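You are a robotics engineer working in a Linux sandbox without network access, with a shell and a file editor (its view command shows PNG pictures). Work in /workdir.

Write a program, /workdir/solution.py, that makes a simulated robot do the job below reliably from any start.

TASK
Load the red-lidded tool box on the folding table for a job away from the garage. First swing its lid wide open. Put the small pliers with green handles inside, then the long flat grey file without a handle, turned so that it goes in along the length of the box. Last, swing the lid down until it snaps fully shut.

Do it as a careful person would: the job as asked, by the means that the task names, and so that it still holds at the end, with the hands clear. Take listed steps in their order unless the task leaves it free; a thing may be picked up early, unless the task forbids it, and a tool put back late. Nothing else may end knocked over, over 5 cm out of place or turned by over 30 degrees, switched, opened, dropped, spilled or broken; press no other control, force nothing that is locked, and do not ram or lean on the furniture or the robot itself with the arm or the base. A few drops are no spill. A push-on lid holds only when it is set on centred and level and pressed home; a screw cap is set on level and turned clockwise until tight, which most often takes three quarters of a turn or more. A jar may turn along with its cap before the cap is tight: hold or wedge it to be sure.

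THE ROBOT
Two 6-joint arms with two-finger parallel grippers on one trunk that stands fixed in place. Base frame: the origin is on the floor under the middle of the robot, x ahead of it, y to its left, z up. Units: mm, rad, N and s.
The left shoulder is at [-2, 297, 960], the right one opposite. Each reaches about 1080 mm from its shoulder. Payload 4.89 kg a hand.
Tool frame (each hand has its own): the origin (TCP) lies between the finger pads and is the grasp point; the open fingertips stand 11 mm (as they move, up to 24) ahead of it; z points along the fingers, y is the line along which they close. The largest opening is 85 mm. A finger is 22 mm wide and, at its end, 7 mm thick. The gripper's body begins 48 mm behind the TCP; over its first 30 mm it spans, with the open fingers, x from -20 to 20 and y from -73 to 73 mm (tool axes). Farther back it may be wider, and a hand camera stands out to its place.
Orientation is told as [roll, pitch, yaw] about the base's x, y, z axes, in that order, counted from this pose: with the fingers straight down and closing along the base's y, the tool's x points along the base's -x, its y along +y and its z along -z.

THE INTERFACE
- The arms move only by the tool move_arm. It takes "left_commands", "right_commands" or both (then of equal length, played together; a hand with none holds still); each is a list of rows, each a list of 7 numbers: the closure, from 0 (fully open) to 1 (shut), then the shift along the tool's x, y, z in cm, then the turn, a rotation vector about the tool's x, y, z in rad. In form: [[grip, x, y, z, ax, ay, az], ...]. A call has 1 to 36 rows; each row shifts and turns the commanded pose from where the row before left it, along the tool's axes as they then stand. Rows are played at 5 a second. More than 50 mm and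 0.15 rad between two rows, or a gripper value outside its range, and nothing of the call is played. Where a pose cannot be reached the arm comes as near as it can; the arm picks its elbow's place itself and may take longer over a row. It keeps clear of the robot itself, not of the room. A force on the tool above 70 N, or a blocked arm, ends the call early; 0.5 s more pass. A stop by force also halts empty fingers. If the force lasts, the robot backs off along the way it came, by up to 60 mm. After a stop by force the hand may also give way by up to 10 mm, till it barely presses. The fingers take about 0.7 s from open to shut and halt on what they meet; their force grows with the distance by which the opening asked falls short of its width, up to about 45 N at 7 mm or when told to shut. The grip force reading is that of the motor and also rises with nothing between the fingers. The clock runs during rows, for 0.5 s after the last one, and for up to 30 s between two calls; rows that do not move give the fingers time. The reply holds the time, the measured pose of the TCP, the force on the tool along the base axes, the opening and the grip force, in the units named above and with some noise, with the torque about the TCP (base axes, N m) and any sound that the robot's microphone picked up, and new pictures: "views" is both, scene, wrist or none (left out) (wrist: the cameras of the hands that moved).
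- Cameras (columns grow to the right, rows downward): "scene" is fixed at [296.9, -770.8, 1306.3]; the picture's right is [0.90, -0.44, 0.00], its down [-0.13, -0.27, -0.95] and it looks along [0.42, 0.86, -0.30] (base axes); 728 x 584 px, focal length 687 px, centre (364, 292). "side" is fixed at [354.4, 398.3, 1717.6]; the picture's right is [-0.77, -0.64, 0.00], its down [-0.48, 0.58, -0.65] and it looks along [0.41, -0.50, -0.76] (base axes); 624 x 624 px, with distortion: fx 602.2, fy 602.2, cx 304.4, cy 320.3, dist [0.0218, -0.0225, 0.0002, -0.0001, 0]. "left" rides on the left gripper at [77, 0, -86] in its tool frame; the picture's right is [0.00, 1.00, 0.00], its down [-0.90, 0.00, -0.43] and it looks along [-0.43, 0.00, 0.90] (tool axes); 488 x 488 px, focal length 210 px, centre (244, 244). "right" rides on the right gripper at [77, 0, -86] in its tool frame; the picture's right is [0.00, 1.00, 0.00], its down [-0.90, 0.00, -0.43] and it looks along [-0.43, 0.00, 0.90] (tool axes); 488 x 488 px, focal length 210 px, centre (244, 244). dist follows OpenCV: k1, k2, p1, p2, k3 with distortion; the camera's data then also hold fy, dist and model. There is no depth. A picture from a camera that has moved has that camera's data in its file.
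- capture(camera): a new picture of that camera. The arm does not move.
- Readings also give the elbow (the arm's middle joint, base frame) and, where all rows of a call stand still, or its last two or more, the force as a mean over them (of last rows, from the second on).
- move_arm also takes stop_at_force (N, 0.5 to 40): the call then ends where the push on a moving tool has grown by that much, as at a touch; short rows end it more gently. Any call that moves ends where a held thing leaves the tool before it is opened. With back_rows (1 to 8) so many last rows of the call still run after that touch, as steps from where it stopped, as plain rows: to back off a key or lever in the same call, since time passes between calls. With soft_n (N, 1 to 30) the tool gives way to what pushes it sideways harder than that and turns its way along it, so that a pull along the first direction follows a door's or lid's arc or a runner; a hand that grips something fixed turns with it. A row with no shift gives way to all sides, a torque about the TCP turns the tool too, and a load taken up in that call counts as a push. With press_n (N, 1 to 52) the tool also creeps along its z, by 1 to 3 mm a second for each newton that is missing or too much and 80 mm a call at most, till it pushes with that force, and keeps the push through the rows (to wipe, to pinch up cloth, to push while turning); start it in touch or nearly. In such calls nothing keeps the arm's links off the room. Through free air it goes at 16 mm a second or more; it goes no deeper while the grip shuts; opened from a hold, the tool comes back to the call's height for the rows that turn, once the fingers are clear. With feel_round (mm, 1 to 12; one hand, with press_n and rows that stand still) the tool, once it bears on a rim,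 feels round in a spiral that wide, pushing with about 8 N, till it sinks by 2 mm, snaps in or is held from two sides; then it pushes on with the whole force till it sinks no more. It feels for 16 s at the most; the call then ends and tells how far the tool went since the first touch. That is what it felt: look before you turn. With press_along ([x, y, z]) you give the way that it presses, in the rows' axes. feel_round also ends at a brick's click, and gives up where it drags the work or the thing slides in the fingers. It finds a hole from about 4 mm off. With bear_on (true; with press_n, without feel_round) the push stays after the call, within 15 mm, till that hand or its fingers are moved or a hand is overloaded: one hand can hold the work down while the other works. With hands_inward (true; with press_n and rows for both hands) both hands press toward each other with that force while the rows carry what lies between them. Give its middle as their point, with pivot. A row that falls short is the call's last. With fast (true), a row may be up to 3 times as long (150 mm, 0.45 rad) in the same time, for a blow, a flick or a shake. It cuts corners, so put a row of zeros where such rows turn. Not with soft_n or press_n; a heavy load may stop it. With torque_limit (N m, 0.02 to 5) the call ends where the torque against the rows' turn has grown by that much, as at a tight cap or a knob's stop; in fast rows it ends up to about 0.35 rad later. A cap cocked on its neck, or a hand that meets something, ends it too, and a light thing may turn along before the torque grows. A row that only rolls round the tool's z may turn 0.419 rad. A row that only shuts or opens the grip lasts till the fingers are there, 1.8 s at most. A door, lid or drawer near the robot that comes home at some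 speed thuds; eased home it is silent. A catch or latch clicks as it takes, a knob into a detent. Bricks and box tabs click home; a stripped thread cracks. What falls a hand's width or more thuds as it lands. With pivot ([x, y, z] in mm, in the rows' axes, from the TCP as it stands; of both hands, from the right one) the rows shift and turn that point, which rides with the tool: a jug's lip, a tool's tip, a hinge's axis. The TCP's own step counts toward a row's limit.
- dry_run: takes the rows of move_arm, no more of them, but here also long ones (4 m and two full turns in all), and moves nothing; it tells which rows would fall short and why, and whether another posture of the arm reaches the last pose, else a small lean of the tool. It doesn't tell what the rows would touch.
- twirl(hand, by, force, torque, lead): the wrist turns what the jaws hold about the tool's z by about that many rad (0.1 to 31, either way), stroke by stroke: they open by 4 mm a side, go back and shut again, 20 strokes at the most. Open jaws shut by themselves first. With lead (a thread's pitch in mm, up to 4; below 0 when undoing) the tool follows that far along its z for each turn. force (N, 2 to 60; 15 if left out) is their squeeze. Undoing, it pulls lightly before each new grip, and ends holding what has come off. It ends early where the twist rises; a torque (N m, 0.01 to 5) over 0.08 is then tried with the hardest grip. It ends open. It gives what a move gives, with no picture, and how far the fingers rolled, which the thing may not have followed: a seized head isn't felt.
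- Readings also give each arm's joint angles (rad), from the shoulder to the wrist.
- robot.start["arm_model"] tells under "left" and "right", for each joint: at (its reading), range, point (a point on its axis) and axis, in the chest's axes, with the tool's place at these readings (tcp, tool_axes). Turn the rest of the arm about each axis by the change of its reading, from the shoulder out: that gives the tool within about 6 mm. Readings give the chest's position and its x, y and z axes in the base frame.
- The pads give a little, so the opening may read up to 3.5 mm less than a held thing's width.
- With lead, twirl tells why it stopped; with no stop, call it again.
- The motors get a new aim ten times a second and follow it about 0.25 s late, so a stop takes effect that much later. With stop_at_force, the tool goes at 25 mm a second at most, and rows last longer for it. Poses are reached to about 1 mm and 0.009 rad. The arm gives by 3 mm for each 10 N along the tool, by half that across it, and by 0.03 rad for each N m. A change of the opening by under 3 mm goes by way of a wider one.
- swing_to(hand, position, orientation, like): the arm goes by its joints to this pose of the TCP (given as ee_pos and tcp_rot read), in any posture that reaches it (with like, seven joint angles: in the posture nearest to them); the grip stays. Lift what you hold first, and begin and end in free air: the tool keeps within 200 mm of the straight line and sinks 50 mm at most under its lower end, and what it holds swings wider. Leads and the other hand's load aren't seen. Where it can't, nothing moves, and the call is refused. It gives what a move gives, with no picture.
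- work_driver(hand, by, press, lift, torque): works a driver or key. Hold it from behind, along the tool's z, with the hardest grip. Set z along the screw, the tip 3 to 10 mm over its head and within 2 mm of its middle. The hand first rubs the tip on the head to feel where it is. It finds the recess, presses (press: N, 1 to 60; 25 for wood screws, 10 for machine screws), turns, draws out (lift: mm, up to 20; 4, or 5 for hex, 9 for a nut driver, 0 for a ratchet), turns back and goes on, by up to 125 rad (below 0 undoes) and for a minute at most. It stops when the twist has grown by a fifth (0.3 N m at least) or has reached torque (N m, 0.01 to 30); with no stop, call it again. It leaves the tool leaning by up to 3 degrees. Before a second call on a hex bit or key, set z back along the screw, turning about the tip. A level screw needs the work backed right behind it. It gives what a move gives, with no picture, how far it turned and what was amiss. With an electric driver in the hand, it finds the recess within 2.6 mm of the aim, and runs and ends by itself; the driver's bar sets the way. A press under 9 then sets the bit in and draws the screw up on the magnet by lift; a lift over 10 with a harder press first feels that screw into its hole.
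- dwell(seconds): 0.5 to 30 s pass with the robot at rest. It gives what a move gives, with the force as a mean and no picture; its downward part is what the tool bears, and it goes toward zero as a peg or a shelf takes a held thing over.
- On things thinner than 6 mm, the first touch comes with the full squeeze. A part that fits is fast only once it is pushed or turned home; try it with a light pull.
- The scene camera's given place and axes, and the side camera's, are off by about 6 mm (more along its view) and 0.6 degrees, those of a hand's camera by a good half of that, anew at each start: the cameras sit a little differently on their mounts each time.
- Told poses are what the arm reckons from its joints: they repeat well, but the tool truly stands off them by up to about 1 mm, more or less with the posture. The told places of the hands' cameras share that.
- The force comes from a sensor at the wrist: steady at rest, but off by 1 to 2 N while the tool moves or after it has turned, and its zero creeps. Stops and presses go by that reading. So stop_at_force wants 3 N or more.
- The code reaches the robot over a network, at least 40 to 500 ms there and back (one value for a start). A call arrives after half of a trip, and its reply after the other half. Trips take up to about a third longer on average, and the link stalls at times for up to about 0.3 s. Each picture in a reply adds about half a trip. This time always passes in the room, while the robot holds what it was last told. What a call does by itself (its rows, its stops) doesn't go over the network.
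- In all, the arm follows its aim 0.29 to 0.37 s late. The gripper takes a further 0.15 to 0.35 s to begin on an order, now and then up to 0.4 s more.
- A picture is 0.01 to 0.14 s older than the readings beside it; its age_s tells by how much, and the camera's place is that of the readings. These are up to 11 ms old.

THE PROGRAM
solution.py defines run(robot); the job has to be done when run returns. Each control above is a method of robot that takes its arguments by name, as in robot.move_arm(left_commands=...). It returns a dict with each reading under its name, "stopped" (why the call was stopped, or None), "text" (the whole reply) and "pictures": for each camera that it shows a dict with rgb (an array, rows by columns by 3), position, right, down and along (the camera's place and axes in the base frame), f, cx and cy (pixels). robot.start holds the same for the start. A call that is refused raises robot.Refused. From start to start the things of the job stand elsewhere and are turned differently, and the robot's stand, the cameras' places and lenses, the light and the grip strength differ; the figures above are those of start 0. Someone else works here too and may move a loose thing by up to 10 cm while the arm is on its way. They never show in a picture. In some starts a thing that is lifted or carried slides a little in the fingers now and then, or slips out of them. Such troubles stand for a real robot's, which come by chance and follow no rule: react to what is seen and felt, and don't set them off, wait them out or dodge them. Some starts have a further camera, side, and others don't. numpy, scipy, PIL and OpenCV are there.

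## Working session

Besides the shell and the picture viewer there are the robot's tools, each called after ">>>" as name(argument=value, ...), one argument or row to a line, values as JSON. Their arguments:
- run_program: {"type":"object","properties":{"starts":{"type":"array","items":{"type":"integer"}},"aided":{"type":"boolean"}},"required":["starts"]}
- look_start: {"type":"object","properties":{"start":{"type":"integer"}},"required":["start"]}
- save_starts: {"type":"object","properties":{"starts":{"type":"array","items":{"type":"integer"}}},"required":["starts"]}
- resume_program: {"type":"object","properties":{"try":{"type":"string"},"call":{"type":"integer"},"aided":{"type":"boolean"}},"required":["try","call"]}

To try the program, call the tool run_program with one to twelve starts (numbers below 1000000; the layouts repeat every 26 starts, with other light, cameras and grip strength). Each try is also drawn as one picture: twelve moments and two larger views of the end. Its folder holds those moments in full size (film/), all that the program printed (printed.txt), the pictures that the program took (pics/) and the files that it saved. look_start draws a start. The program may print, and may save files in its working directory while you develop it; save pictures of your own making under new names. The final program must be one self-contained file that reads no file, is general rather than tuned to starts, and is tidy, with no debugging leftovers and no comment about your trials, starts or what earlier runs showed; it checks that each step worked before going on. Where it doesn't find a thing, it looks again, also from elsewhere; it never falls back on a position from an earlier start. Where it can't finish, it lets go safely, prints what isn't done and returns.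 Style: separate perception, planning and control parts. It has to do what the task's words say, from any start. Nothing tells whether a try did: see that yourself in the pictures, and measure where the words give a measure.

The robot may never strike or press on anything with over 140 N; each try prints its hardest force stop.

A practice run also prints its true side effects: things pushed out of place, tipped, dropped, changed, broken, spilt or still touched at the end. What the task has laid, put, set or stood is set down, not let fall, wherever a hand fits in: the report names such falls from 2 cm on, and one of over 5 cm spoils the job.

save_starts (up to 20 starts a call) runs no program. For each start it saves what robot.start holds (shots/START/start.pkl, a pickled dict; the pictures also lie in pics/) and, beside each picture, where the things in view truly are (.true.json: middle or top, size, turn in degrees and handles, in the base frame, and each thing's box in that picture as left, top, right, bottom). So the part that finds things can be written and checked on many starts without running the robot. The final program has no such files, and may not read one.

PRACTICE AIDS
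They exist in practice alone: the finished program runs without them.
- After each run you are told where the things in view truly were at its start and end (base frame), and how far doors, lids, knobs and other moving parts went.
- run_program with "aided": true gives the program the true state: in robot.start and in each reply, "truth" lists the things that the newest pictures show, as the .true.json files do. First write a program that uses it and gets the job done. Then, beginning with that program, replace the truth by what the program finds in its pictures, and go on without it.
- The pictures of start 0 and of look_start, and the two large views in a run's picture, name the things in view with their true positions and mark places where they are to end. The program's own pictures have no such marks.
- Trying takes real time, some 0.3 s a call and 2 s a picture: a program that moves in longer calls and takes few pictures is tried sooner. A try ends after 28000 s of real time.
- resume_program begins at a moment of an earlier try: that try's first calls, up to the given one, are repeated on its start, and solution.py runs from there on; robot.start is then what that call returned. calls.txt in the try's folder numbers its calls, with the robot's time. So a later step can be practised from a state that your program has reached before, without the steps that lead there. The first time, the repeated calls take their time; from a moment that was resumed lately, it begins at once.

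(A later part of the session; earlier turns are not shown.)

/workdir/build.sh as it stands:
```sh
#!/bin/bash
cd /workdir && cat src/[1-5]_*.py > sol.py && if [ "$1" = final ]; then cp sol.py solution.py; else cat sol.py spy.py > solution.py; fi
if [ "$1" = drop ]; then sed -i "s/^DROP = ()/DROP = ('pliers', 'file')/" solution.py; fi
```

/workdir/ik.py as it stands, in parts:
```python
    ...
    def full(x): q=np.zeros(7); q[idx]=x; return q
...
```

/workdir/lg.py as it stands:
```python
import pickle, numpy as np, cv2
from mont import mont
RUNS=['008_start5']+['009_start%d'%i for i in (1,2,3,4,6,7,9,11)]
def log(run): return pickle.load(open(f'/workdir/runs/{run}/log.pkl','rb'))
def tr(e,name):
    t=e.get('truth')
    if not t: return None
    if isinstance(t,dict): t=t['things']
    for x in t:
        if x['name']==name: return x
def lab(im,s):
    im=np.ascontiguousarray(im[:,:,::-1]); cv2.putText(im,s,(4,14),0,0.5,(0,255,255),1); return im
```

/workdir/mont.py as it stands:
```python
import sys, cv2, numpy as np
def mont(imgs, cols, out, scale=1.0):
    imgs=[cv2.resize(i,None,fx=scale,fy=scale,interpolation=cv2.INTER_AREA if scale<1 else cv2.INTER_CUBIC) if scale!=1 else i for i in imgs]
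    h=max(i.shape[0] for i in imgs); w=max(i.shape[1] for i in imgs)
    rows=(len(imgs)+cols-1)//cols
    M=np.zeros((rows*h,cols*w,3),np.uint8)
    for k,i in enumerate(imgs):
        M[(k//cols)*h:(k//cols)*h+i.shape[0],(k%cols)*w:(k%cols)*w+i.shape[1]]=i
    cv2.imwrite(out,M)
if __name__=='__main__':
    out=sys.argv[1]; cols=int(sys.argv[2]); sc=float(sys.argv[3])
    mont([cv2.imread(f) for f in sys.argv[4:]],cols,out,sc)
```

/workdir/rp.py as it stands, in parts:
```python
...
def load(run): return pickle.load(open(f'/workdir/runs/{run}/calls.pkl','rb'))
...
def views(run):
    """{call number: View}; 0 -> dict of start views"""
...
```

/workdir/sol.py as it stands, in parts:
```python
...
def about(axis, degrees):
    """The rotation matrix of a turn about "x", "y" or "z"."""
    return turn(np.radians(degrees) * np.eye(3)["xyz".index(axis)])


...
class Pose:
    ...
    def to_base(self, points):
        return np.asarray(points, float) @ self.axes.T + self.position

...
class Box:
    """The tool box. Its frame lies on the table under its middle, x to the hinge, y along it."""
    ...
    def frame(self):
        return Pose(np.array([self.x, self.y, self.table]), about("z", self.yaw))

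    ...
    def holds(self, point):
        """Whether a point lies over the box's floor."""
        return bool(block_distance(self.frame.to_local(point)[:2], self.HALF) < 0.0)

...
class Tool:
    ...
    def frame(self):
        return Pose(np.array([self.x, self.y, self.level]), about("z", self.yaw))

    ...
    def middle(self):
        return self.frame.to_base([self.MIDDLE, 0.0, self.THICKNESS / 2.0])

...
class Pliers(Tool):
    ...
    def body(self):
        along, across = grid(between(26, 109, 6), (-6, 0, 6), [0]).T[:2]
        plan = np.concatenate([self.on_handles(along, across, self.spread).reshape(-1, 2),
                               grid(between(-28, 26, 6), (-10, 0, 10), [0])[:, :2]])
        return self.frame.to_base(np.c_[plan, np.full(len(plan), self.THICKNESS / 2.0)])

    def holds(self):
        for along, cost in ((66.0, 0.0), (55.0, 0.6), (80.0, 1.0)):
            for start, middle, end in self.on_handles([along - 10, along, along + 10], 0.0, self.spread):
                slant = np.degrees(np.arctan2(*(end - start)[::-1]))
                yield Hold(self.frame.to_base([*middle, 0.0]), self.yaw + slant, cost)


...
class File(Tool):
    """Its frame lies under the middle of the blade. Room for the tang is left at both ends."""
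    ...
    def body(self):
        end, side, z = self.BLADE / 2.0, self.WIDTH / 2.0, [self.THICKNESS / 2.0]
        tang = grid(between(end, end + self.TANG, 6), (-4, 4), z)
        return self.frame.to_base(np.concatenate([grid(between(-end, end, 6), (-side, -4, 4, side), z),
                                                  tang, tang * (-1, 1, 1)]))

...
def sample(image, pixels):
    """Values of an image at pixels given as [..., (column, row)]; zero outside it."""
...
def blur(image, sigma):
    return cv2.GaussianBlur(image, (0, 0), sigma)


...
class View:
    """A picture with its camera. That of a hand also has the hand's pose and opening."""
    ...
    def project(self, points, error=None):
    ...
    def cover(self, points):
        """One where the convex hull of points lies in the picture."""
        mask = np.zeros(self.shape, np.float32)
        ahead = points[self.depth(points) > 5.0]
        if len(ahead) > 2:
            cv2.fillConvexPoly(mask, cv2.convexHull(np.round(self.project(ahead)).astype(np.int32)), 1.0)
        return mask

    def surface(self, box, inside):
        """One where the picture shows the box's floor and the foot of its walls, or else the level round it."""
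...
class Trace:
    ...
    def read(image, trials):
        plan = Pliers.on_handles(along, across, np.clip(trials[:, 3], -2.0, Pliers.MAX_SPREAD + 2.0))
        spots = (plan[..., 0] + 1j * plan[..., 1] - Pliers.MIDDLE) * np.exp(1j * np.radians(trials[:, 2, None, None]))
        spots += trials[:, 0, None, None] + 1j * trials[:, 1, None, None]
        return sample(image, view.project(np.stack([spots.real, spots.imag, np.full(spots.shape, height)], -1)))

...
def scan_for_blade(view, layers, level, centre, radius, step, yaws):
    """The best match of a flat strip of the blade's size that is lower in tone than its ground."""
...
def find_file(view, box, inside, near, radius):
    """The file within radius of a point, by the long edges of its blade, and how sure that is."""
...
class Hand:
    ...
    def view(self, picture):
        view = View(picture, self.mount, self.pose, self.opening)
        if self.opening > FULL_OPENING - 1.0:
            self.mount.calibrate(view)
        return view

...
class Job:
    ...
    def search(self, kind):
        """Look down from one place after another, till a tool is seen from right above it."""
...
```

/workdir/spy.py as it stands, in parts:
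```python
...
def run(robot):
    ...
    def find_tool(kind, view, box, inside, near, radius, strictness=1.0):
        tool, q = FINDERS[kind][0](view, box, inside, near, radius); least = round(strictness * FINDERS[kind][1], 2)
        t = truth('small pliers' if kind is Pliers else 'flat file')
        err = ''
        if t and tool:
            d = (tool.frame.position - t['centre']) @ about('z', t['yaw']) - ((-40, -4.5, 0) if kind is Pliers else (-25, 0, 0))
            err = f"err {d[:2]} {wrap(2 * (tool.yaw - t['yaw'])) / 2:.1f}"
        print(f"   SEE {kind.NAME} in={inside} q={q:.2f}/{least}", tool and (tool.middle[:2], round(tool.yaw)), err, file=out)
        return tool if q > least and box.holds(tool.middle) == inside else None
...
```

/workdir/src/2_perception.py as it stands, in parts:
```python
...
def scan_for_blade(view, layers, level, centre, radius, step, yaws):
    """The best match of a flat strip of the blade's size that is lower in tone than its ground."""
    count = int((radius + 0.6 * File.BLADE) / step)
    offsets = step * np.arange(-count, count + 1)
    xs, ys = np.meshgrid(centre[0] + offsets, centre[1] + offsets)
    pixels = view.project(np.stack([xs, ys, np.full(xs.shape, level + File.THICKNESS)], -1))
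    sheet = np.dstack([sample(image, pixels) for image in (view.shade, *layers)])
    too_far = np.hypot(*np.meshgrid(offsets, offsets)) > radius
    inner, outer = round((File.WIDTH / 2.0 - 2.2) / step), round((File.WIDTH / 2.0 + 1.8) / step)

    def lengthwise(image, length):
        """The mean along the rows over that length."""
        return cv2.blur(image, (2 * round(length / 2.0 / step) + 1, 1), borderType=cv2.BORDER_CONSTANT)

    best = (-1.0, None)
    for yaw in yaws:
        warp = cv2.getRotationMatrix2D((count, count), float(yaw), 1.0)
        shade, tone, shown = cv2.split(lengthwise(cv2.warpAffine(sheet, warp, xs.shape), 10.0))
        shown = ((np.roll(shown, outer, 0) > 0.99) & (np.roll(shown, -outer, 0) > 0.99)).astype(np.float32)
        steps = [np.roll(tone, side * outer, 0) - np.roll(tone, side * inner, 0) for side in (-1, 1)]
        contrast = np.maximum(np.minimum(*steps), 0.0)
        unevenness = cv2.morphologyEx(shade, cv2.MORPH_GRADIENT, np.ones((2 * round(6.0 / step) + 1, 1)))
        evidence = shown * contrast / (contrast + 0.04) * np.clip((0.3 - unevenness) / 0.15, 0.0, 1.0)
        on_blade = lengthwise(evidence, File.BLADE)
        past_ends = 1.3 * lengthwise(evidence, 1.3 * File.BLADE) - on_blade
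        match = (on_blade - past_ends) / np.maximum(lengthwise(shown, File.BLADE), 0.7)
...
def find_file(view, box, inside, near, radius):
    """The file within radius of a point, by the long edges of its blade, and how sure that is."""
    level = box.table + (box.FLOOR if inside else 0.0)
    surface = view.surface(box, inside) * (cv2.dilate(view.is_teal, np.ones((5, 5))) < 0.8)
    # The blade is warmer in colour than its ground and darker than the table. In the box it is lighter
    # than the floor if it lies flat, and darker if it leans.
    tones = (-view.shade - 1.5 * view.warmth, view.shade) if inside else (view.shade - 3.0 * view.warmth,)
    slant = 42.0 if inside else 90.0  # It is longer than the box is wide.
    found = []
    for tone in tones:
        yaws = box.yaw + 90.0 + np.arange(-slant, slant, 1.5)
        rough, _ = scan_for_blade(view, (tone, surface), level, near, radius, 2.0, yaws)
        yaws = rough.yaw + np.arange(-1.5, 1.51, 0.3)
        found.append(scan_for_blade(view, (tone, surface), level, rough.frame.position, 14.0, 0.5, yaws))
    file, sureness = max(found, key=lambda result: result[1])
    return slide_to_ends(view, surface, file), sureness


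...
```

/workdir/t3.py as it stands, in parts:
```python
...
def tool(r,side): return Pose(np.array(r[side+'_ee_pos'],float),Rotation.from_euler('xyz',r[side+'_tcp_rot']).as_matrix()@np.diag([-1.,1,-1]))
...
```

View /workdir/v/a.png

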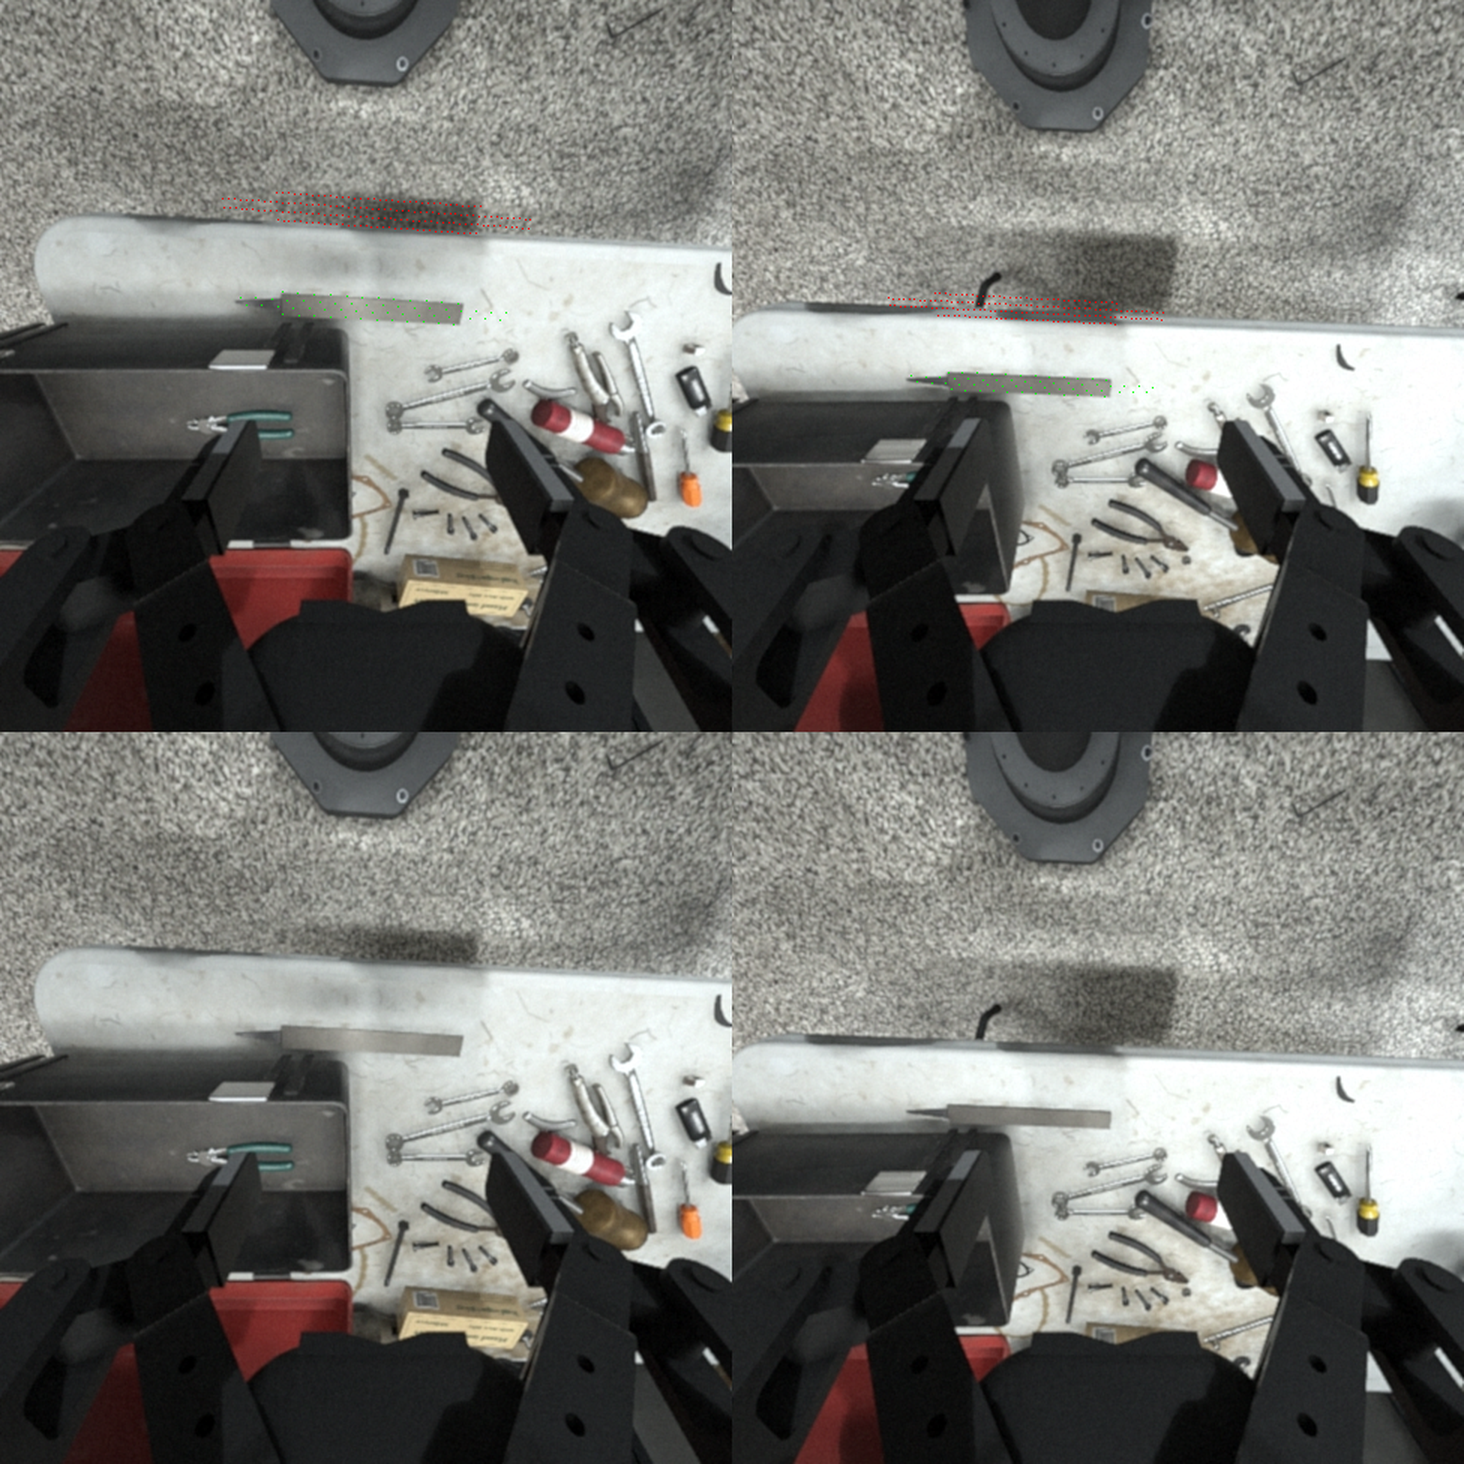

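```bash
cd /workdir && cat t31.py; cat t29.py; cat > t34.py <<'E'
from rp import *
V=views('019_start67')
box=Box(761,-180,740,3,105)
ims=[]
for k in (41,44):
    v=V[k]
    surf=v.surface(box,False); tm=(cv2.dilate(v.is_teal,np.ones((5,5)))<0.8)
    tone=v.shade-3*v.warmth
    for name,s in (('teal',surf*tm),('noteal',surf)):
        for c in ((631,33),(535,34)):
            f,q=scan_for_blade(v,(tone,s),740,np.array([*c,0.]),14,0.5,89+np.arange(-1.5,1.51,.3))
            print(k,name,c,round(q,2),f)
    g=lambda a,lo,hi: np.dstack([np.clip((a-lo)/(hi-lo)*255,0,255).astype(np.uint8)]*3)
    ims+= [g(surf*tm,0,1),g(v.warmth,-.2,.2),g(tone,4,6)]
mont(ims,3,'v/a.png')
E
python t34.py
```

```text
"""best false file / pliers score on the table, with the true one masked out"""
from rp import *
import re, glob, os, sol
F=[];P=[]
for d in sorted(glob.glob('runs/014*')):
    run=os.path.basename(d); V=views(run); L=open(f'runs/{run}/log.txt').read().split('\n')
    b=[l for l in L if 'BOX' in l][1]; box=Box(*map(float,re.findall(r'-?[\d.]+',b)))
    ks=[k for k,v in V.items() if k and 'search' in v.who][:4]
    for k in ks:
        v=V[k]; near=v.tool.position
        t,q=find_file(v,box,False,near,300.)
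        if q>0.65:
            v.uncovered=v.uncovered*(1-cv2.dilate(v.cover(t.body),np.ones((9,9)))); t,q=find_file(v,box,False,near,300.)
        F.append(round(q,2))
        t,q=find_pliers(v,box,False,near,300.)
        if q>0.65:
            v.uncovered=v.uncovered*(1-cv2.dilate(v.cover(t.body),np.ones((9,9)))); t,q=find_pliers(v,box,False,near,300.)
        P.append(round(q,2))
print(sorted(F)[-12:],sorted(P)[-8:],len(F))
from rp import *
import sol
D=pickle.load(open('/tmp/inbox2.pkl','rb')); Vs=[View(*d[2]) for d in D]
for ks,kw in ((0,0),):
    sol.KS,sol.KW=ks,kw; T=[];F=[]
    for (run,k,va,tb,c),v in zip(D,Vs):
        t,q=find_file(v,tb,True,tb.frame.position,180.)
        if c is None: F.append(q)
        else: T.append((q,np.linalg.norm(t.middle[:2]-c)))
    T.sort(); print(ks,kw,'false top',np.round(sorted(F)[-6:],2).tolist(),'true',' '.join(f'{q:.2f}({e:.0f})' for q,e in T[:9]),'median',round(T[len(T)//2][0],2),'worst err',np.round(sorted(e for q,e in T)[-4:]))
41 teal (631, 33) 0.61 File(x=np.float64(631.244333690122), y=np.float64(46.997867732189476), level=740, yaw=89.0)
41 teal (535, 34) 0.64 File(x=np.float64(533.9258625251997), y=np.float64(42.49094981054708), level=740, yaw=90.5)
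41 noteal (631, 33) 0.61 File(x=np.float64(631.244333690122), y=np.float64(46.997867732189476), level=740, yaw=89.0)
41 noteal (535, 34) 0.64 File(x=np.float64(533.9258625251997), y=np.float64(42.49094981054708), level=740, yaw=90.5)
44 teal (631, 33) 0.65 File(x=np.float64(630.5837873082229), y=np.float64(45.00319819861372), level=740, yaw=89.6)
44 teal (535, 34) 0.33 File(x=np.float64(527.4843034678572), y=np.float64(25.01310367052465), level=740, yaw=89.9)
44 noteal (631, 33) 0.65 File(x=np.float64(630.5837873082229), y=np.float64(45.00319819861372), level=740, yaw=89.6)
44 noteal (535, 34) 0.33 File(x=np.float64(527.4843034678572), y=np.float64(25.01310367052465), level=740, yaw=89.9)
```

View /workdir/v/a.png

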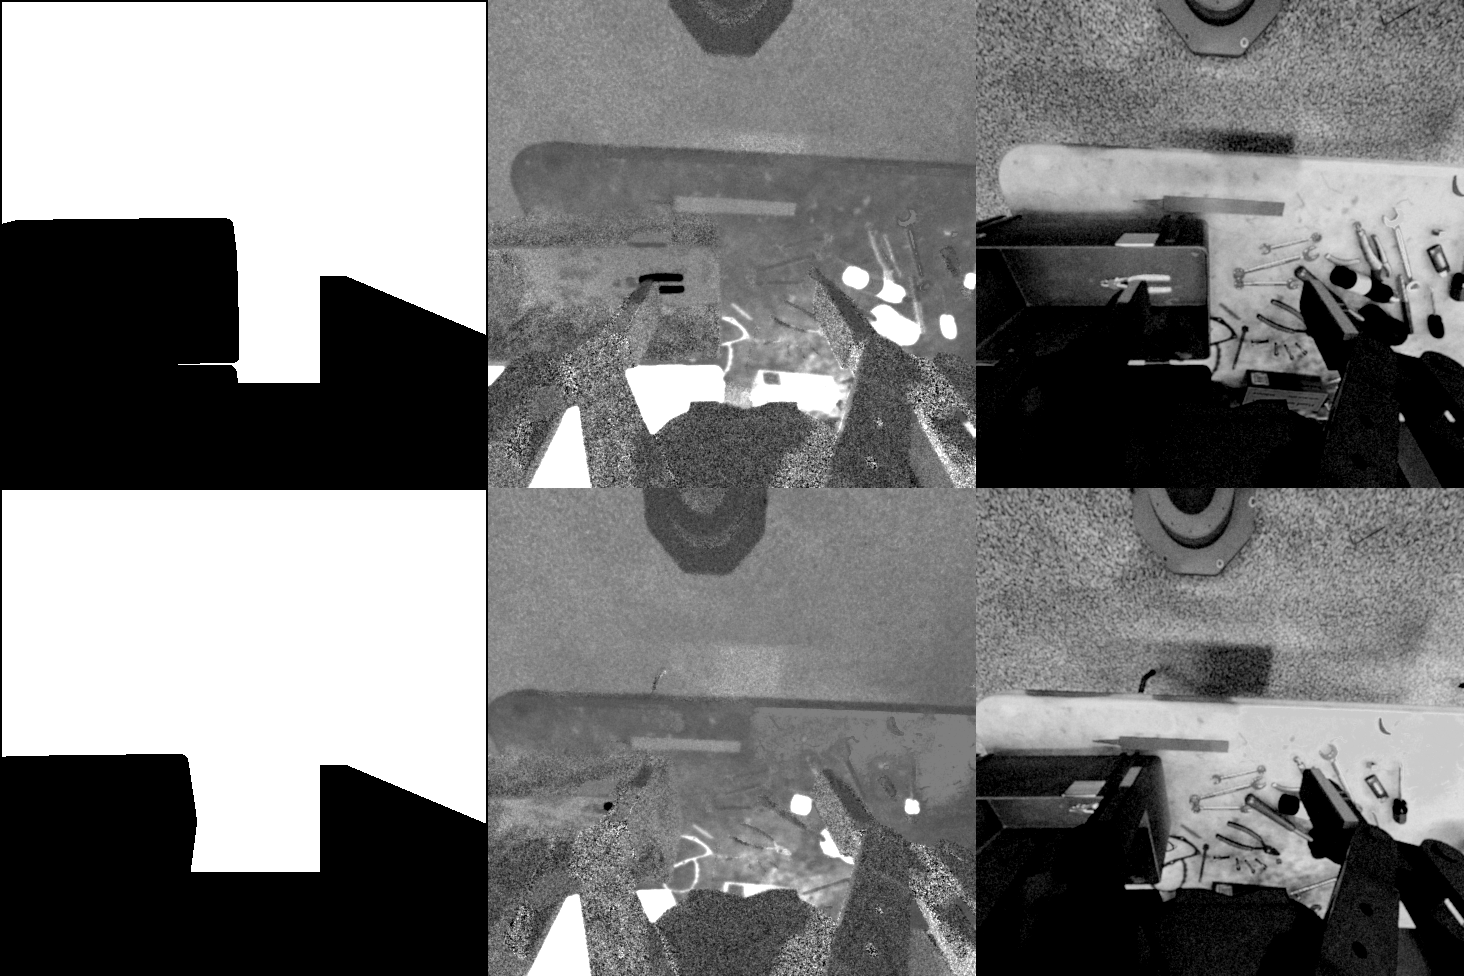

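```bash
cd /workdir && ls runs/*/calls.pkl | cut -d/ -f2 | cut -d_ -f1 | uniq -c; nproc; cat t28.py | head -40; python - <<'E'
import pickle,glob
for f in sorted(glob.glob('/workdir/runs/*/calls.pkl')):
    s,c=pickle.load(open(f,'rb'))
    print(f.split('/')[-2], 'truth' in s, sum(n=='capture' for n,_,_ in c), end=' | ')
E
```

```text
      2 010
      6 011
      4 012
     12 014
      4 015
      4 016
      2 017
      4 019
2
from rp import *
import re, copy, glob, os
D=[]
for run,k,who,va,tb,f,p in pickle.load(open('/tmp/inbox.pkl','rb')):
    inside=f is not None and tb.holds(f['centre'])
    if 'take' in who or (inside and not tb.holds(va[2].position)) or (run,k)==('011_start31',70): continue
    D.append((run,k,va,tb,(np.array(f['centre'])+about('z',f['yaw'])@[-25,0,0])[:2] if inside else None))
for d in sorted(glob.glob('runs/014*')):
    run=os.path.basename(d); V=views(run); L=open(f'runs/{run}/log.txt').read().split('\n')
    b=[l for l in L if 'BOX' in l][1]; box=Box(*map(float,re.findall(r'-?[\d.]+',b)))
    for i,l in enumerate(L):
        if 'in=True' in l and 'search' in L[i-1]:
            k=int(L[i-1].split()[0]); v=V[k]; m=copy.deepcopy(v.mount); m.brightest=None
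            q=float(re.search(r'q=([\d.]+)',l)[1])
            c=np.array(list(map(float,re.findall(r'-?[\d.]+',l.split('array')[1])[:2]))) if 'file' in l and q>0.5 else None
            D.append((run,k,(v.picture,m,v.tool,v.opening),box,c))
pickle.dump(D,open('/tmp/inbox2.pkl','wb')); print(len(D))
010_start26 False 14 | 010_start31 False 20 | 011_start27 True 16 | 011_start28 True 14 | 011_start31 True 15 | 011_start33 True 16 | 011_start37 True 17 | 011_start41 True 6 | 012_start34 True 21 | 012_start41 True 44 | 012_start43 True 57 | 012_start49 True 7 | 014_start52 False 27 | 014_start53 False 14 | 014_start54 False 17 | 014_start55 False 14 | 014_start56 False 14 | 014_start57 False 43 | 014_start58 False 25 | 014_start59 False 14 | 014_start60 False 22 | 014_start61 False 14 | 014_start62 False 14 | 014_start63 False 14 | 015_start34 True 35 | 015_start41 True 82 | 015_start43 True 51 | 015_start49 True 24 | 016_start34 True 21 | 016_start41 True 20 | 016_start43 True 22 | 016_start46 True 21 | 017_start26 True 15 | 017_start41 True 15 | 019_start64 True 14 | 019_start65 True 14 | 019_start67 True 117 | 019_start72 True 14 | 
```

```bash
cd /workdir && cat > t35.py <<'E'
"""dataset of table views with the file's true place"""
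from rp import *
import re, copy, glob, os
D=[]
for f in sorted(glob.glob('runs/*/calls.pkl')):
    run=f.split('/')[1]
    try: V=views(run)
    except Exception as e: print(run,'skip',e); continue
    start,calls=load(run); L=open(f'runs/{run}/log.txt').read().split('\n')
    bs=[l for l in L if 'BOX' in l and 'None' not in l]
    if len(bs)<2: continue
    b=bs[1]; box=Box(*map(float,re.findall(r'-?[\d.]+',b)[:5]))
    n=0; last=None
    for i,l in enumerate(L):
        if 'SEE file in=False' not in l: continue
        j=i
        while not L[j][0].isdigit(): j-=1
        k=int(L[j].split()[0]); v=V[k]
        bx=replace(box,lid=0.) if 'locate' in v.who else box
        if 'truth' in start:
            t=calls[k-1][2]['truth']; t=t['things'] if isinstance(t,dict) else t
            t=next((x for x in t if x['name']=='flat file'),None)
            if t is None: continue
            c=(np.array(t['centre'])+about('z',t['yaw'])@[-25,0,0])[:2]; yaw=t['yaw']
            if box.holds([*c,0]): c=None
        else:
            q=float(re.search(r'q=([\d.]+)',l)[1])
            if q<0.7: continue
            nums=list(map(float,re.findall(r'-?[\d.]+',l.split('array')[1])[:3])); c=np.array(nums[:2]); yaw=nums[2]
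        key=(np.round(v.tool.position/20).tolist())
        if n>=7: break
        n+=1
        m=copy.deepcopy(v.mount); m.brightest=None
        D.append((run,k,v.who,(v.picture,m,v.tool,v.opening),bx,c,yaw))
pickle.dump(D,open('/tmp/table.pkl','wb')); print(len(D))
E
python t35.py; ls -la /tmp/*.pkl
cat > t36.py <<'E'
from rp import *
import sol, sys
D=pickle.load(open('/tmp/table.pkl','rb'))
def evaluate(label):
    T=[];F=[]
    for run,k,who,va,box,c,yaw in D:
        v=View(*va); close='aim' in who
        near,rad=((v.tool.position,110.) if close else (box.frame.position,450.) if 'locate' in who else (v.tool.position,300.))
        if c is not None and np.linalg.norm(c-near[:2])<rad-20:
            t,q=sol.find_file(v,box,False,np.array([*c,0.]),16.)
            e=(t.frame.position[:2]-c)@about('z',yaw)[:2,:2]
            if not close: T.append((q,run,k,e))
        if c is not None:
            f=File(*c,740.,yaw); v.uncovered=v.uncovered*(1-cv2.dilate(v.cover(f.body),np.ones((5,5))))
        if not close:
            t,q=sol.find_file(v,box,False,near,rad); F.append((q,run,k,t.middle[:2]))
    T.sort(key=lambda x:x[0]); F.sort(key=lambda x:-x[0])
    print(label,len(T),'true median',round(T[len(T)//2][0],2)); 
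    print('  true ',' '.join(f'{q:.2f}({r[9:]}:{k})' for q,r,k,e in T[:14]))
    print('  false',' '.join(f'{q:.2f}({r[9:]}:{k} {p.round().tolist()})' for q,r,k,p in F[:10]),flush=True)
if __name__=='__main__': evaluate('now')
E
time python t36.py
```

```text
145
-rw-r--r-- 1 agent agent 158916311 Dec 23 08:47 /tmp/inbox.pkl
-rw-r--r-- 1 agent agent 140229370 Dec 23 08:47 /tmp/inbox2.pkl
-rw-r--r-- 1 agent agent 103710970 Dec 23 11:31 /tmp/table.pkl
now 118 true median 0.74
  true  0.00(27:7) 0.00(28:7) 0.00(33:7) 0.00(34:7) 0.00(56:7) 0.00(59:7) 0.00(61:7) 0.00(34:7) 0.00(34:7) 0.00(64:7) 0.00(60:7) 0.00(43:7) 0.00(43:7) 0.01(43:7)
  false 0.64(67:47 [535.0, 33.0]) 0.64(67:53 [536.0, 56.0]) 0.63(67:41 [537.0, 117.0]) 0.60(49:62 [533.0, 177.0]) 0.59(41:81 [534.0, 65.0]) 0.57(41:67 [532.0, 40.0]) 0.56(49:74 [539.0, 64.0]) 0.56(49:86 [533.0, 197.0]) 0.55(57:96 [588.0, 73.0]) 0.55(41:58 [532.0, 39.0])
real	4m13.455s
user	4m46.571s
sys	0m18.422s
```

```bash
cd /workdir && python - <<'E'
s=open('t35.py').read()
s=s.replace("k=int(L[j].split()[0]); v=V[k]\n","k=int(L[j].split()[0])\n        if 'locate' in V[k].who: k=sorted(x for x in V if x<=k)[-3]\n        v=V[k]\n")
open('t35.py','w').write(s)
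E
python t35.py
cat > t37.py <<'E'
"""evidence profiles along true files with the lowest scores"""
from rp import *
import sol
D=pickle.load(open('/tmp/table.pkl','rb'))
T=[]
for run,k,who,va,box,c,yaw in D:
    if c is None: continue
    v=View(*va); s=v.surface(box,False)
    f,q=scan_for_blade(v,(v.shade-3*v.warmth,s),box.table,np.array([*c,0.]),14,0.5,yaw+np.arange(-1.5,1.51,.5))
    shown=sample(s,v.project(File(*c,740.,yaw).body[:136])).mean()
    T.append((q,run,k,who[-14:],shown,v,f))
T.sort(key=lambda x:x[0])
ims=[]
for q,run,k,who,shown,v,f in [t for t in T if t[4]>0.6][:24]:
    print(round(q,2),run,k,who,round(shown,2))
    xs,ys=np.meshgrid(np.arange(-170,170,.7),np.arange(-50,50,.7))
    px=v.project(f.frame.to_base(np.stack([xs,ys,xs*0+4],-1)))
    im=np.dstack([sample(v.picture['rgb'][...,i].astype(np.float32),px) for i in (2,1,0)]).astype(np.uint8)
    cv2.putText(im,f'{q:.2f} {run}:{k}',(3,14),0,.5,(0,0,255),1); ims.append(im)
mont(ims,3,'v/a.png')
E
python t37.py
```

```text
145
0.39 016_start43 65 /take/aim_anew 0.73
0.52 015_start49 91 /take/aim_anew 1.0
0.61 012_start34 63 /transfer/take 1.0
0.61 019_start67 41 arch/look_from 1.0
0.61 019_start67 47 arch/look_from 1.0
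0.61 019_start67 53 arch/look_from 1.0
0.62 019_start65 47 /take/aim_anew 1.0
0.62 016_start34 81 /take/aim_anew 1.0
0.63 019_start67 56 arch/look_from 1.0
0.63 011_start27 65 take/come_down 1.0
0.63 019_start67 50 arch/look_from 1.0
0.64 015_start49 74 arch/look_from 1.0
0.65 016_start41 58 arch/look_from 1.0
0.65 011_start28 50 take/come_down 1.0
0.66 019_start67 44 arch/look_from 1.0
0.66 014_start55 47 /transfer/take 1.0
0.67 015_start41 67 arch/look_from 1.0
0.67 014_start61 48 /transfer/take 1.0
0.67 011_start33 61 take/come_down 1.0
0.68 011_start33 51 take/come_down 1.0
0.68 014_start54 48 /transfer/take 1.0
0.68 015_start34 63 /take/aim_anew 1.0
0.69 016_start41 72 /take/aim_anew 0.98
0.69 014_start60 82 /transfer/take 1.0
```

View /workdir/v/a.png

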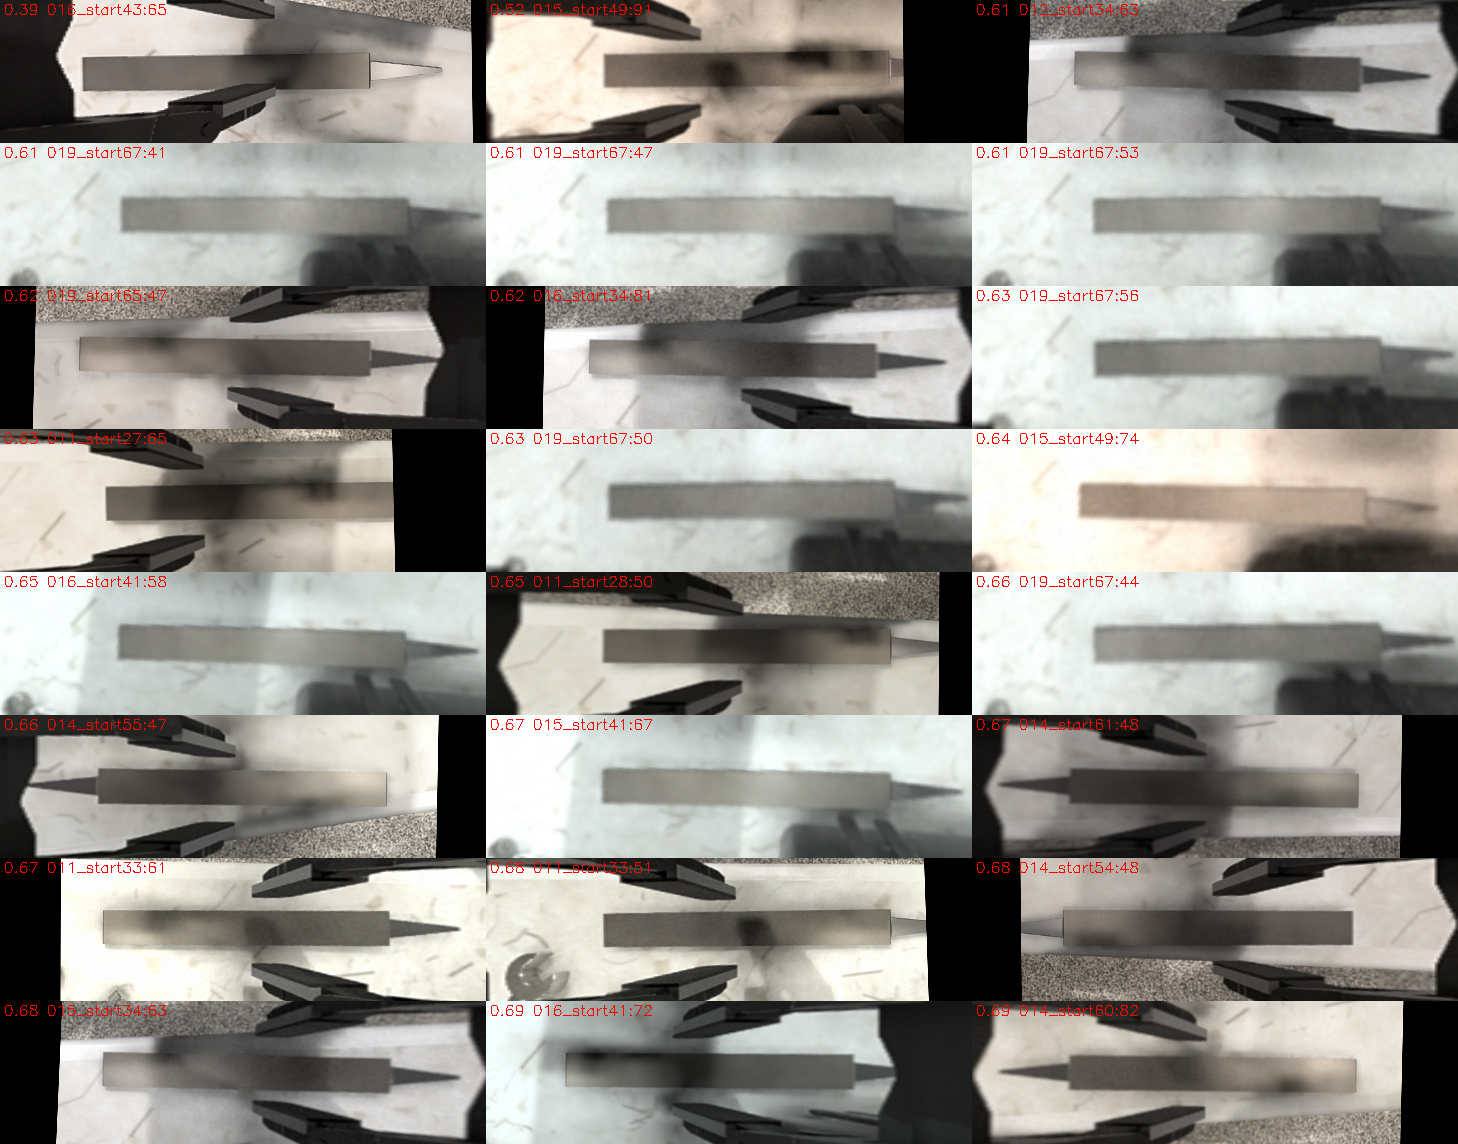

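```bash
cd /workdir && cat > t38.py <<'E'
from rp import *
import sol, sys, os
from multiprocessing import Pool
cv2.setNumThreads(1)
D=pickle.load(open('/tmp/table.pkl','rb'))
def scan(view, layers, level, centre, radius, step, yaws, busy):
    count = int((radius + 0.6 * File.BLADE) / step)
    offsets = step * np.arange(-count, count + 1)
    xs, ys = np.meshgrid(centre[0] + offsets, centre[1] + offsets)
    pixels = view.project(np.stack([xs, ys, np.full(xs.shape, level + File.THICKNESS)], -1))
    sheet = np.dstack([sample(image, pixels) for image in (view.shade, *layers, view.is_busy)])
    too_far = np.hypot(*np.meshgrid(offsets, offsets)) > radius
    inner, outer = round((File.WIDTH / 2.0 - 2.2) / step), round((File.WIDTH / 2.0 + 1.8) / step)
    def lengthwise(image, length):
        return cv2.blur(image, (2 * round(length / 2.0 / step) + 1, 1), borderType=cv2.BORDER_CONSTANT)
    best = (-1.0, None)
    for yaw in yaws:
        warp = cv2.getRotationMatrix2D((count, count), float(yaw), 1.0)
        shade, tone, shown, bz = cv2.split(lengthwise(cv2.warpAffine(sheet, warp, xs.shape), 10.0))
        shown = ((np.roll(shown, outer, 0) > 0.99) & (np.roll(shown, -outer, 0) > 0.99)).astype(np.float32)
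        steps = [np.roll(tone, side * outer, 0) - np.roll(tone, side * inner, 0) for side in (-1, 1)]
        contrast = np.maximum(np.minimum(*steps), 0.0)
        unevenness = cv2.morphologyEx(shade, cv2.MORPH_GRADIENT, np.ones((2 * round(6.0 / step) + 1, 1)))
        evidence = shown * contrast / (contrast + 0.04) * np.clip((0.3 - unevenness) / 0.15, 0.0, 1.0)
        if busy: evidence*=np.clip(1-busy*bz,0,1)
        on_blade = lengthwise(evidence, File.BLADE)
        past_ends = 1.3 * lengthwise(evidence, 1.3 * File.BLADE) - on_blade
        match = (on_blade - past_ends) / np.maximum(lengthwise(shown, File.BLADE), 0.7)
        match[too_far] = -1.0
        _, top, _, spot = cv2.minMaxLoc(match)
        if top > best[0]:
            shift = about("z", yaw)[:2, :2] @ ((np.array(spot) - count) * step)
            best = (top, File(*(centre[:2] + shift), level, float(yaw)))
    return best[::-1]
def one(a):
    i,(wa,wb,busy),dofalse=a
    run,k,who,va,box,c,yaw=D[i]
    v=View(*va); close='take' in who; tone=wa*v.shade-wb*v.warmth; s=v.surface(box,False); T=F=None
    near,rad=((v.tool.position,110.) if close else (box.frame.position,450.) if 'locate' in who else (v.tool.position,300.))
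    if c is not None:
        f=File(*c,740.,yaw)
        if sample(s,v.project(f.body[:136])).mean()>0.7 and np.linalg.norm(c-near[:2])<rad:
            T=(scan(v,(tone,s),box.table,np.array([*c,0.]),14,0.5,yaw+np.arange(-1.5,1.51,.5),busy)[1],run,k,close)
        s=s*(1-cv2.dilate(v.cover(f.body),np.ones((5,5))))
    if dofalse:
        r,_=scan(v,(tone,s),box.table,near,rad,2.0,box.yaw+np.arange(0,180,3.0) ,busy)
        f,q=scan(v,(tone,s),box.table,r.frame.position,14,0.5,r.yaw+np.arange(-2.1,2.11,.6),busy); F=(q,run,k,close,f.middle[:2])
    return T,F
if __name__=='__main__':
  with Pool(2) as P:
    for cfg in eval(sys.argv[1]):
        R=P.map(one,[(i,cfg,len(sys.argv)>2) for i in range(len(D))])
        print(cfg)
        for close in (False,True):
            T=sorted(t for t,f in R if t and t[3]==close); F=sorted((f for t,f in R if f and f[3]==close),key=lambda x:-x[0])
            print('  close' if close else '  far  ',len(T),'med %.2f'%T[len(T)//2][0],' '.join(f'{q:.2f}({r[9:]}:{k})' for q,r,k,_ in T[:10]))
            if F: print('     false',' '.join(f'{q:.2f}({r[9:]}:{k} {p[0]:.0f},{p[1]:.0f})' for q,r,k,_,p in F[:7]),flush=True)
E
time python t38.py "[(1,3,0),(1,3,1),(1,6,1),(.5,6,1),(0,6,1),(1,10,1),(2,12,1)]"
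```

```text
(1, 3, 0)
  far   94 med 0.85 0.61(67:41) 0.61(67:47) 0.61(67:53) 0.63(67:56) 0.63(67:50) 0.64(49:74) 0.65(41:58) 0.66(67:44) 0.67(41:67) 0.71(31:46)
  close 35 med 0.70 0.39(43:65) 0.52(49:91) 0.61(34:63) 0.62(65:47) 0.62(34:81) 0.63(27:65) 0.65(28:50) 0.66(55:47) 0.67(61:48) 0.67(33:61)
(1, 3, 1)
  far   94 med 0.84 0.58(67:41) 0.58(67:47) 0.59(67:53) 0.60(67:56) 0.60(67:50) 0.62(49:74) 0.63(67:44) 0.63(41:58) 0.64(41:67) 0.71(31:46)
  close 35 med 0.66 0.37(43:65) 0.45(49:91) 0.57(34:63) 0.58(27:65) 0.59(34:81) 0.60(33:51) 0.61(65:47) 0.61(28:50) 0.64(41:72) 0.64(33:61)
(1, 6, 1)
  far   94 med 0.87 0.62(67:41) 0.63(67:56) 0.63(67:47) 0.64(67:53) 0.69(49:74) 0.71(67:44) 0.71(67:50) 0.77(41:67) 0.78(41:58) 0.80(67:3)
  close 35 med 0.69 0.38(43:65) 0.46(49:91) 0.60(27:65) 0.61(33:51) 0.61(65:47) 0.63(28:50) 0.65(33:61) 0.65(34:63) 0.65(41:72) 0.66(54:48)
(0.5, 6, 1)
  far   94 med 0.86 0.65(67:47) 0.67(67:56) 0.67(67:41) 0.68(67:53) 0.72(49:74) 0.73(67:44) 0.74(67:50) 0.76(59:3) 0.76(37:3) 0.77(67:3)
  close 35 med 0.68 0.37(43:65) 0.45(49:91) 0.59(27:65) 0.59(33:51) 0.60(65:47) 0.62(28:50) 0.64(33:61) 0.65(54:48) 0.66(41:72) 0.66(46:85)
(0, 6, 1)
  far   94 med 0.82 0.05(59:3) 0.67(37:3) 0.68(49:74) 0.71(49:3) 0.73(49:3) 0.74(67:3) 0.75(62:3) 0.75(62:42) 0.75(67:44) 0.76(49:86)
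  close 35 med 0.65 0.36(43:65) 0.42(49:91) 0.55(37:68) 0.55(33:51) 0.57(27:65) 0.57(65:47) 0.59(28:50) 0.60(33:61) 0.61(58:56) 0.61(46:85)
(1, 10, 1)
  far   94 med 0.90 0.68(67:47) 0.72(67:41) 0.72(67:56) 0.73(67:53) 0.78(67:44) 0.79(49:74) 0.80(67:50) 0.82(49:3) 0.82(67:3) 0.84(37:3)
  close 35 med 0.70 0.38(43:65) 0.46(49:91) 0.61(27:65) 0.61(33:51) 0.62(65:47) 0.64(28:50) 0.66(33:61) 0.67(54:48) 0.68(46:85) 0.69(58:56)
(2, 12, 1)
  far   94 med 0.91 0.68(67:47) 0.68(67:41) 0.69(67:56) 0.72(67:53) 0.77(49:74) 0.77(67:44) 0.79(67:50) 0.82(41:67) 0.83(41:58) 0.84(67:3)
  close 35 med 0.72 0.39(43:65) 0.48(49:91) 0.61(27:65) 0.63(33:51) 0.63(65:47) 0.65(28:50) 0.67(33:61) 0.68(54:48) 0.68(34:63) 0.69(41:72)
real	2m26.942s
user	4m33.520s
sys	0m7.060s
```

```bash
cd /workdir && time python t38.py "[(1,3,1),(1,10,1),(1,10,2)]" f
```

```text
(1, 3, 1)
  far   94 med 0.84 0.58(67:41) 0.58(67:47) 0.59(67:53) 0.60(67:56) 0.60(67:50) 0.62(49:74) 0.63(67:44) 0.63(41:58) 0.64(41:67) 0.71(31:46)
     false 0.40(43:3 835,254) 0.40(43:3 837,256) 0.40(61:3 531,-33) 0.40(43:3 835,254) 0.40(58:3 785,306) 0.39(52:75 627,37) 0.38(46:3 786,253)
  close 35 med 0.66 0.37(43:65) 0.45(49:91) 0.57(34:63) 0.58(27:65) 0.59(34:81) 0.60(33:51) 0.61(65:47) 0.61(28:50) 0.64(41:72) 0.64(33:61)
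     false 0.35(49:91 568,66) 0.28(33:51 716,244) 0.28(57:128 688,-109) 0.27(43:65 610,1) 0.27(31:59 696,-94) 0.27(65:47 538,29) 0.27(62:47 688,-68)
(1, 10, 1)
  far   94 med 0.90 0.68(67:47) 0.72(67:41) 0.72(67:56) 0.73(67:53) 0.78(67:44) 0.79(49:74) 0.80(67:50) 0.82(49:3) 0.82(67:3) 0.84(37:3)
     false 0.51(52:75 627,41) 0.50(62:3 648,-137) 0.48(67:41 578,4) 0.48(58:3 784,305) 0.48(37:45 625,-73) 0.47(43:3 835,253) 0.47(41:76 578,8)
  close 35 med 0.70 0.38(43:65) 0.46(49:91) 0.61(27:65) 0.61(33:51) 0.62(65:47) 0.64(28:50) 0.66(33:61) 0.67(54:48) 0.68(46:85) 0.69(58:56)
     false 0.46(49:91 568,67) 0.37(63:47 636,-160) 0.35(34:81 671,97) 0.34(41:72 698,91) 0.34(31:59 697,-94) 0.34(60:82 553,58) 0.33(57:128 688,-108)
(1, 10, 2)
  far   94 med 0.89 0.68(67:47) 0.70(67:41) 0.71(67:56) 0.72(67:53) 0.77(67:44) 0.78(49:74) 0.79(67:50) 0.80(67:3) 0.81(49:3) 0.82(49:3)
     false 0.48(52:75 627,29) 0.48(37:45 625,-73) 0.48(67:41 578,4) 0.47(62:3 652,-163) 0.46(72:42 621,33) 0.45(58:3 784,305) 0.45(41:76 578,8)
  close 35 med 0.67 0.36(43:65) 0.41(49:91) 0.54(33:51) 0.56(27:65) 0.60(28:50) 0.62(65:47) 0.63(33:61) 0.64(46:85) 0.64(41:72) 0.64(54:48)
     false 0.44(49:91 568,67) 0.36(63:47 636,-160) 0.35(34:81 671,97) 0.34(41:72 698,91) 0.33(31:59 697,-94) 0.33(37:50 632,-151) 0.31(43:65 611,-8)
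real	5m23.382s
user	10m6.127s
sys	0m5.090s
```

```bash
cd /workdir && python - <<'E'
p='src/2_perception.py'; s=open(p).read()
s=s.replace('''    """The best match of a flat strip of the blade's size that is lower in tone than its ground."""''','''    """The best match of a smooth strip of the blade's size that is lower in tone than its ground."""''')
s=s.replace("for image in (view.shade, *layers)])","for image in (view.shade, view.is_busy, *layers)])")
s=s.replace("        shade, tone, shown = cv2.split(","        shade, busy, tone, shown = cv2.split(")
s=s.replace("        evidence = shown * contrast / (contrast + 0.04) * np.clip((0.3 - unevenness) / 0.15, 0.0, 1.0)\n",
"        smoothness = (1.0 - busy) * np.clip((0.3 - unevenness) / 0.15, 0.0, 1.0)\n        evidence = shown * smoothness * contrast / (contrast + 0.04)\n")
old=s[s.index("    # The blade is warmer in colour"):s.index("    slant = 42.0")]
new='''    # The blade is warmer in colour than its ground.
    if inside:  # It is lighter than the floor if it lies flat, and darker if it leans.
        tones = (-view.shade - 1.5 * view.warmth, view.shade)
    else:  # It is darker than the table, except in the shade by the box.
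        tones = (view.shade - 3.0 * view.warmth, view.shade - 10.0 * view.warmth)
'''
s=s.replace(old,new)
open(p,'w').write(s)
E
./build.sh && time python t29.py
```

```text
0 0 false top [0.44, 0.44, 0.46, 0.49, 0.5, 0.51] true 0.61(2) 0.62(3) 0.62(2) 0.64(1) 0.65(4) 0.67(4) 0.67(1) 0.68(1) 0.68(1) median 0.82 worst err [4. 4. 4. 5.]
real	6m44.765s
user	6m43.550s
sys	0m27.870s
```

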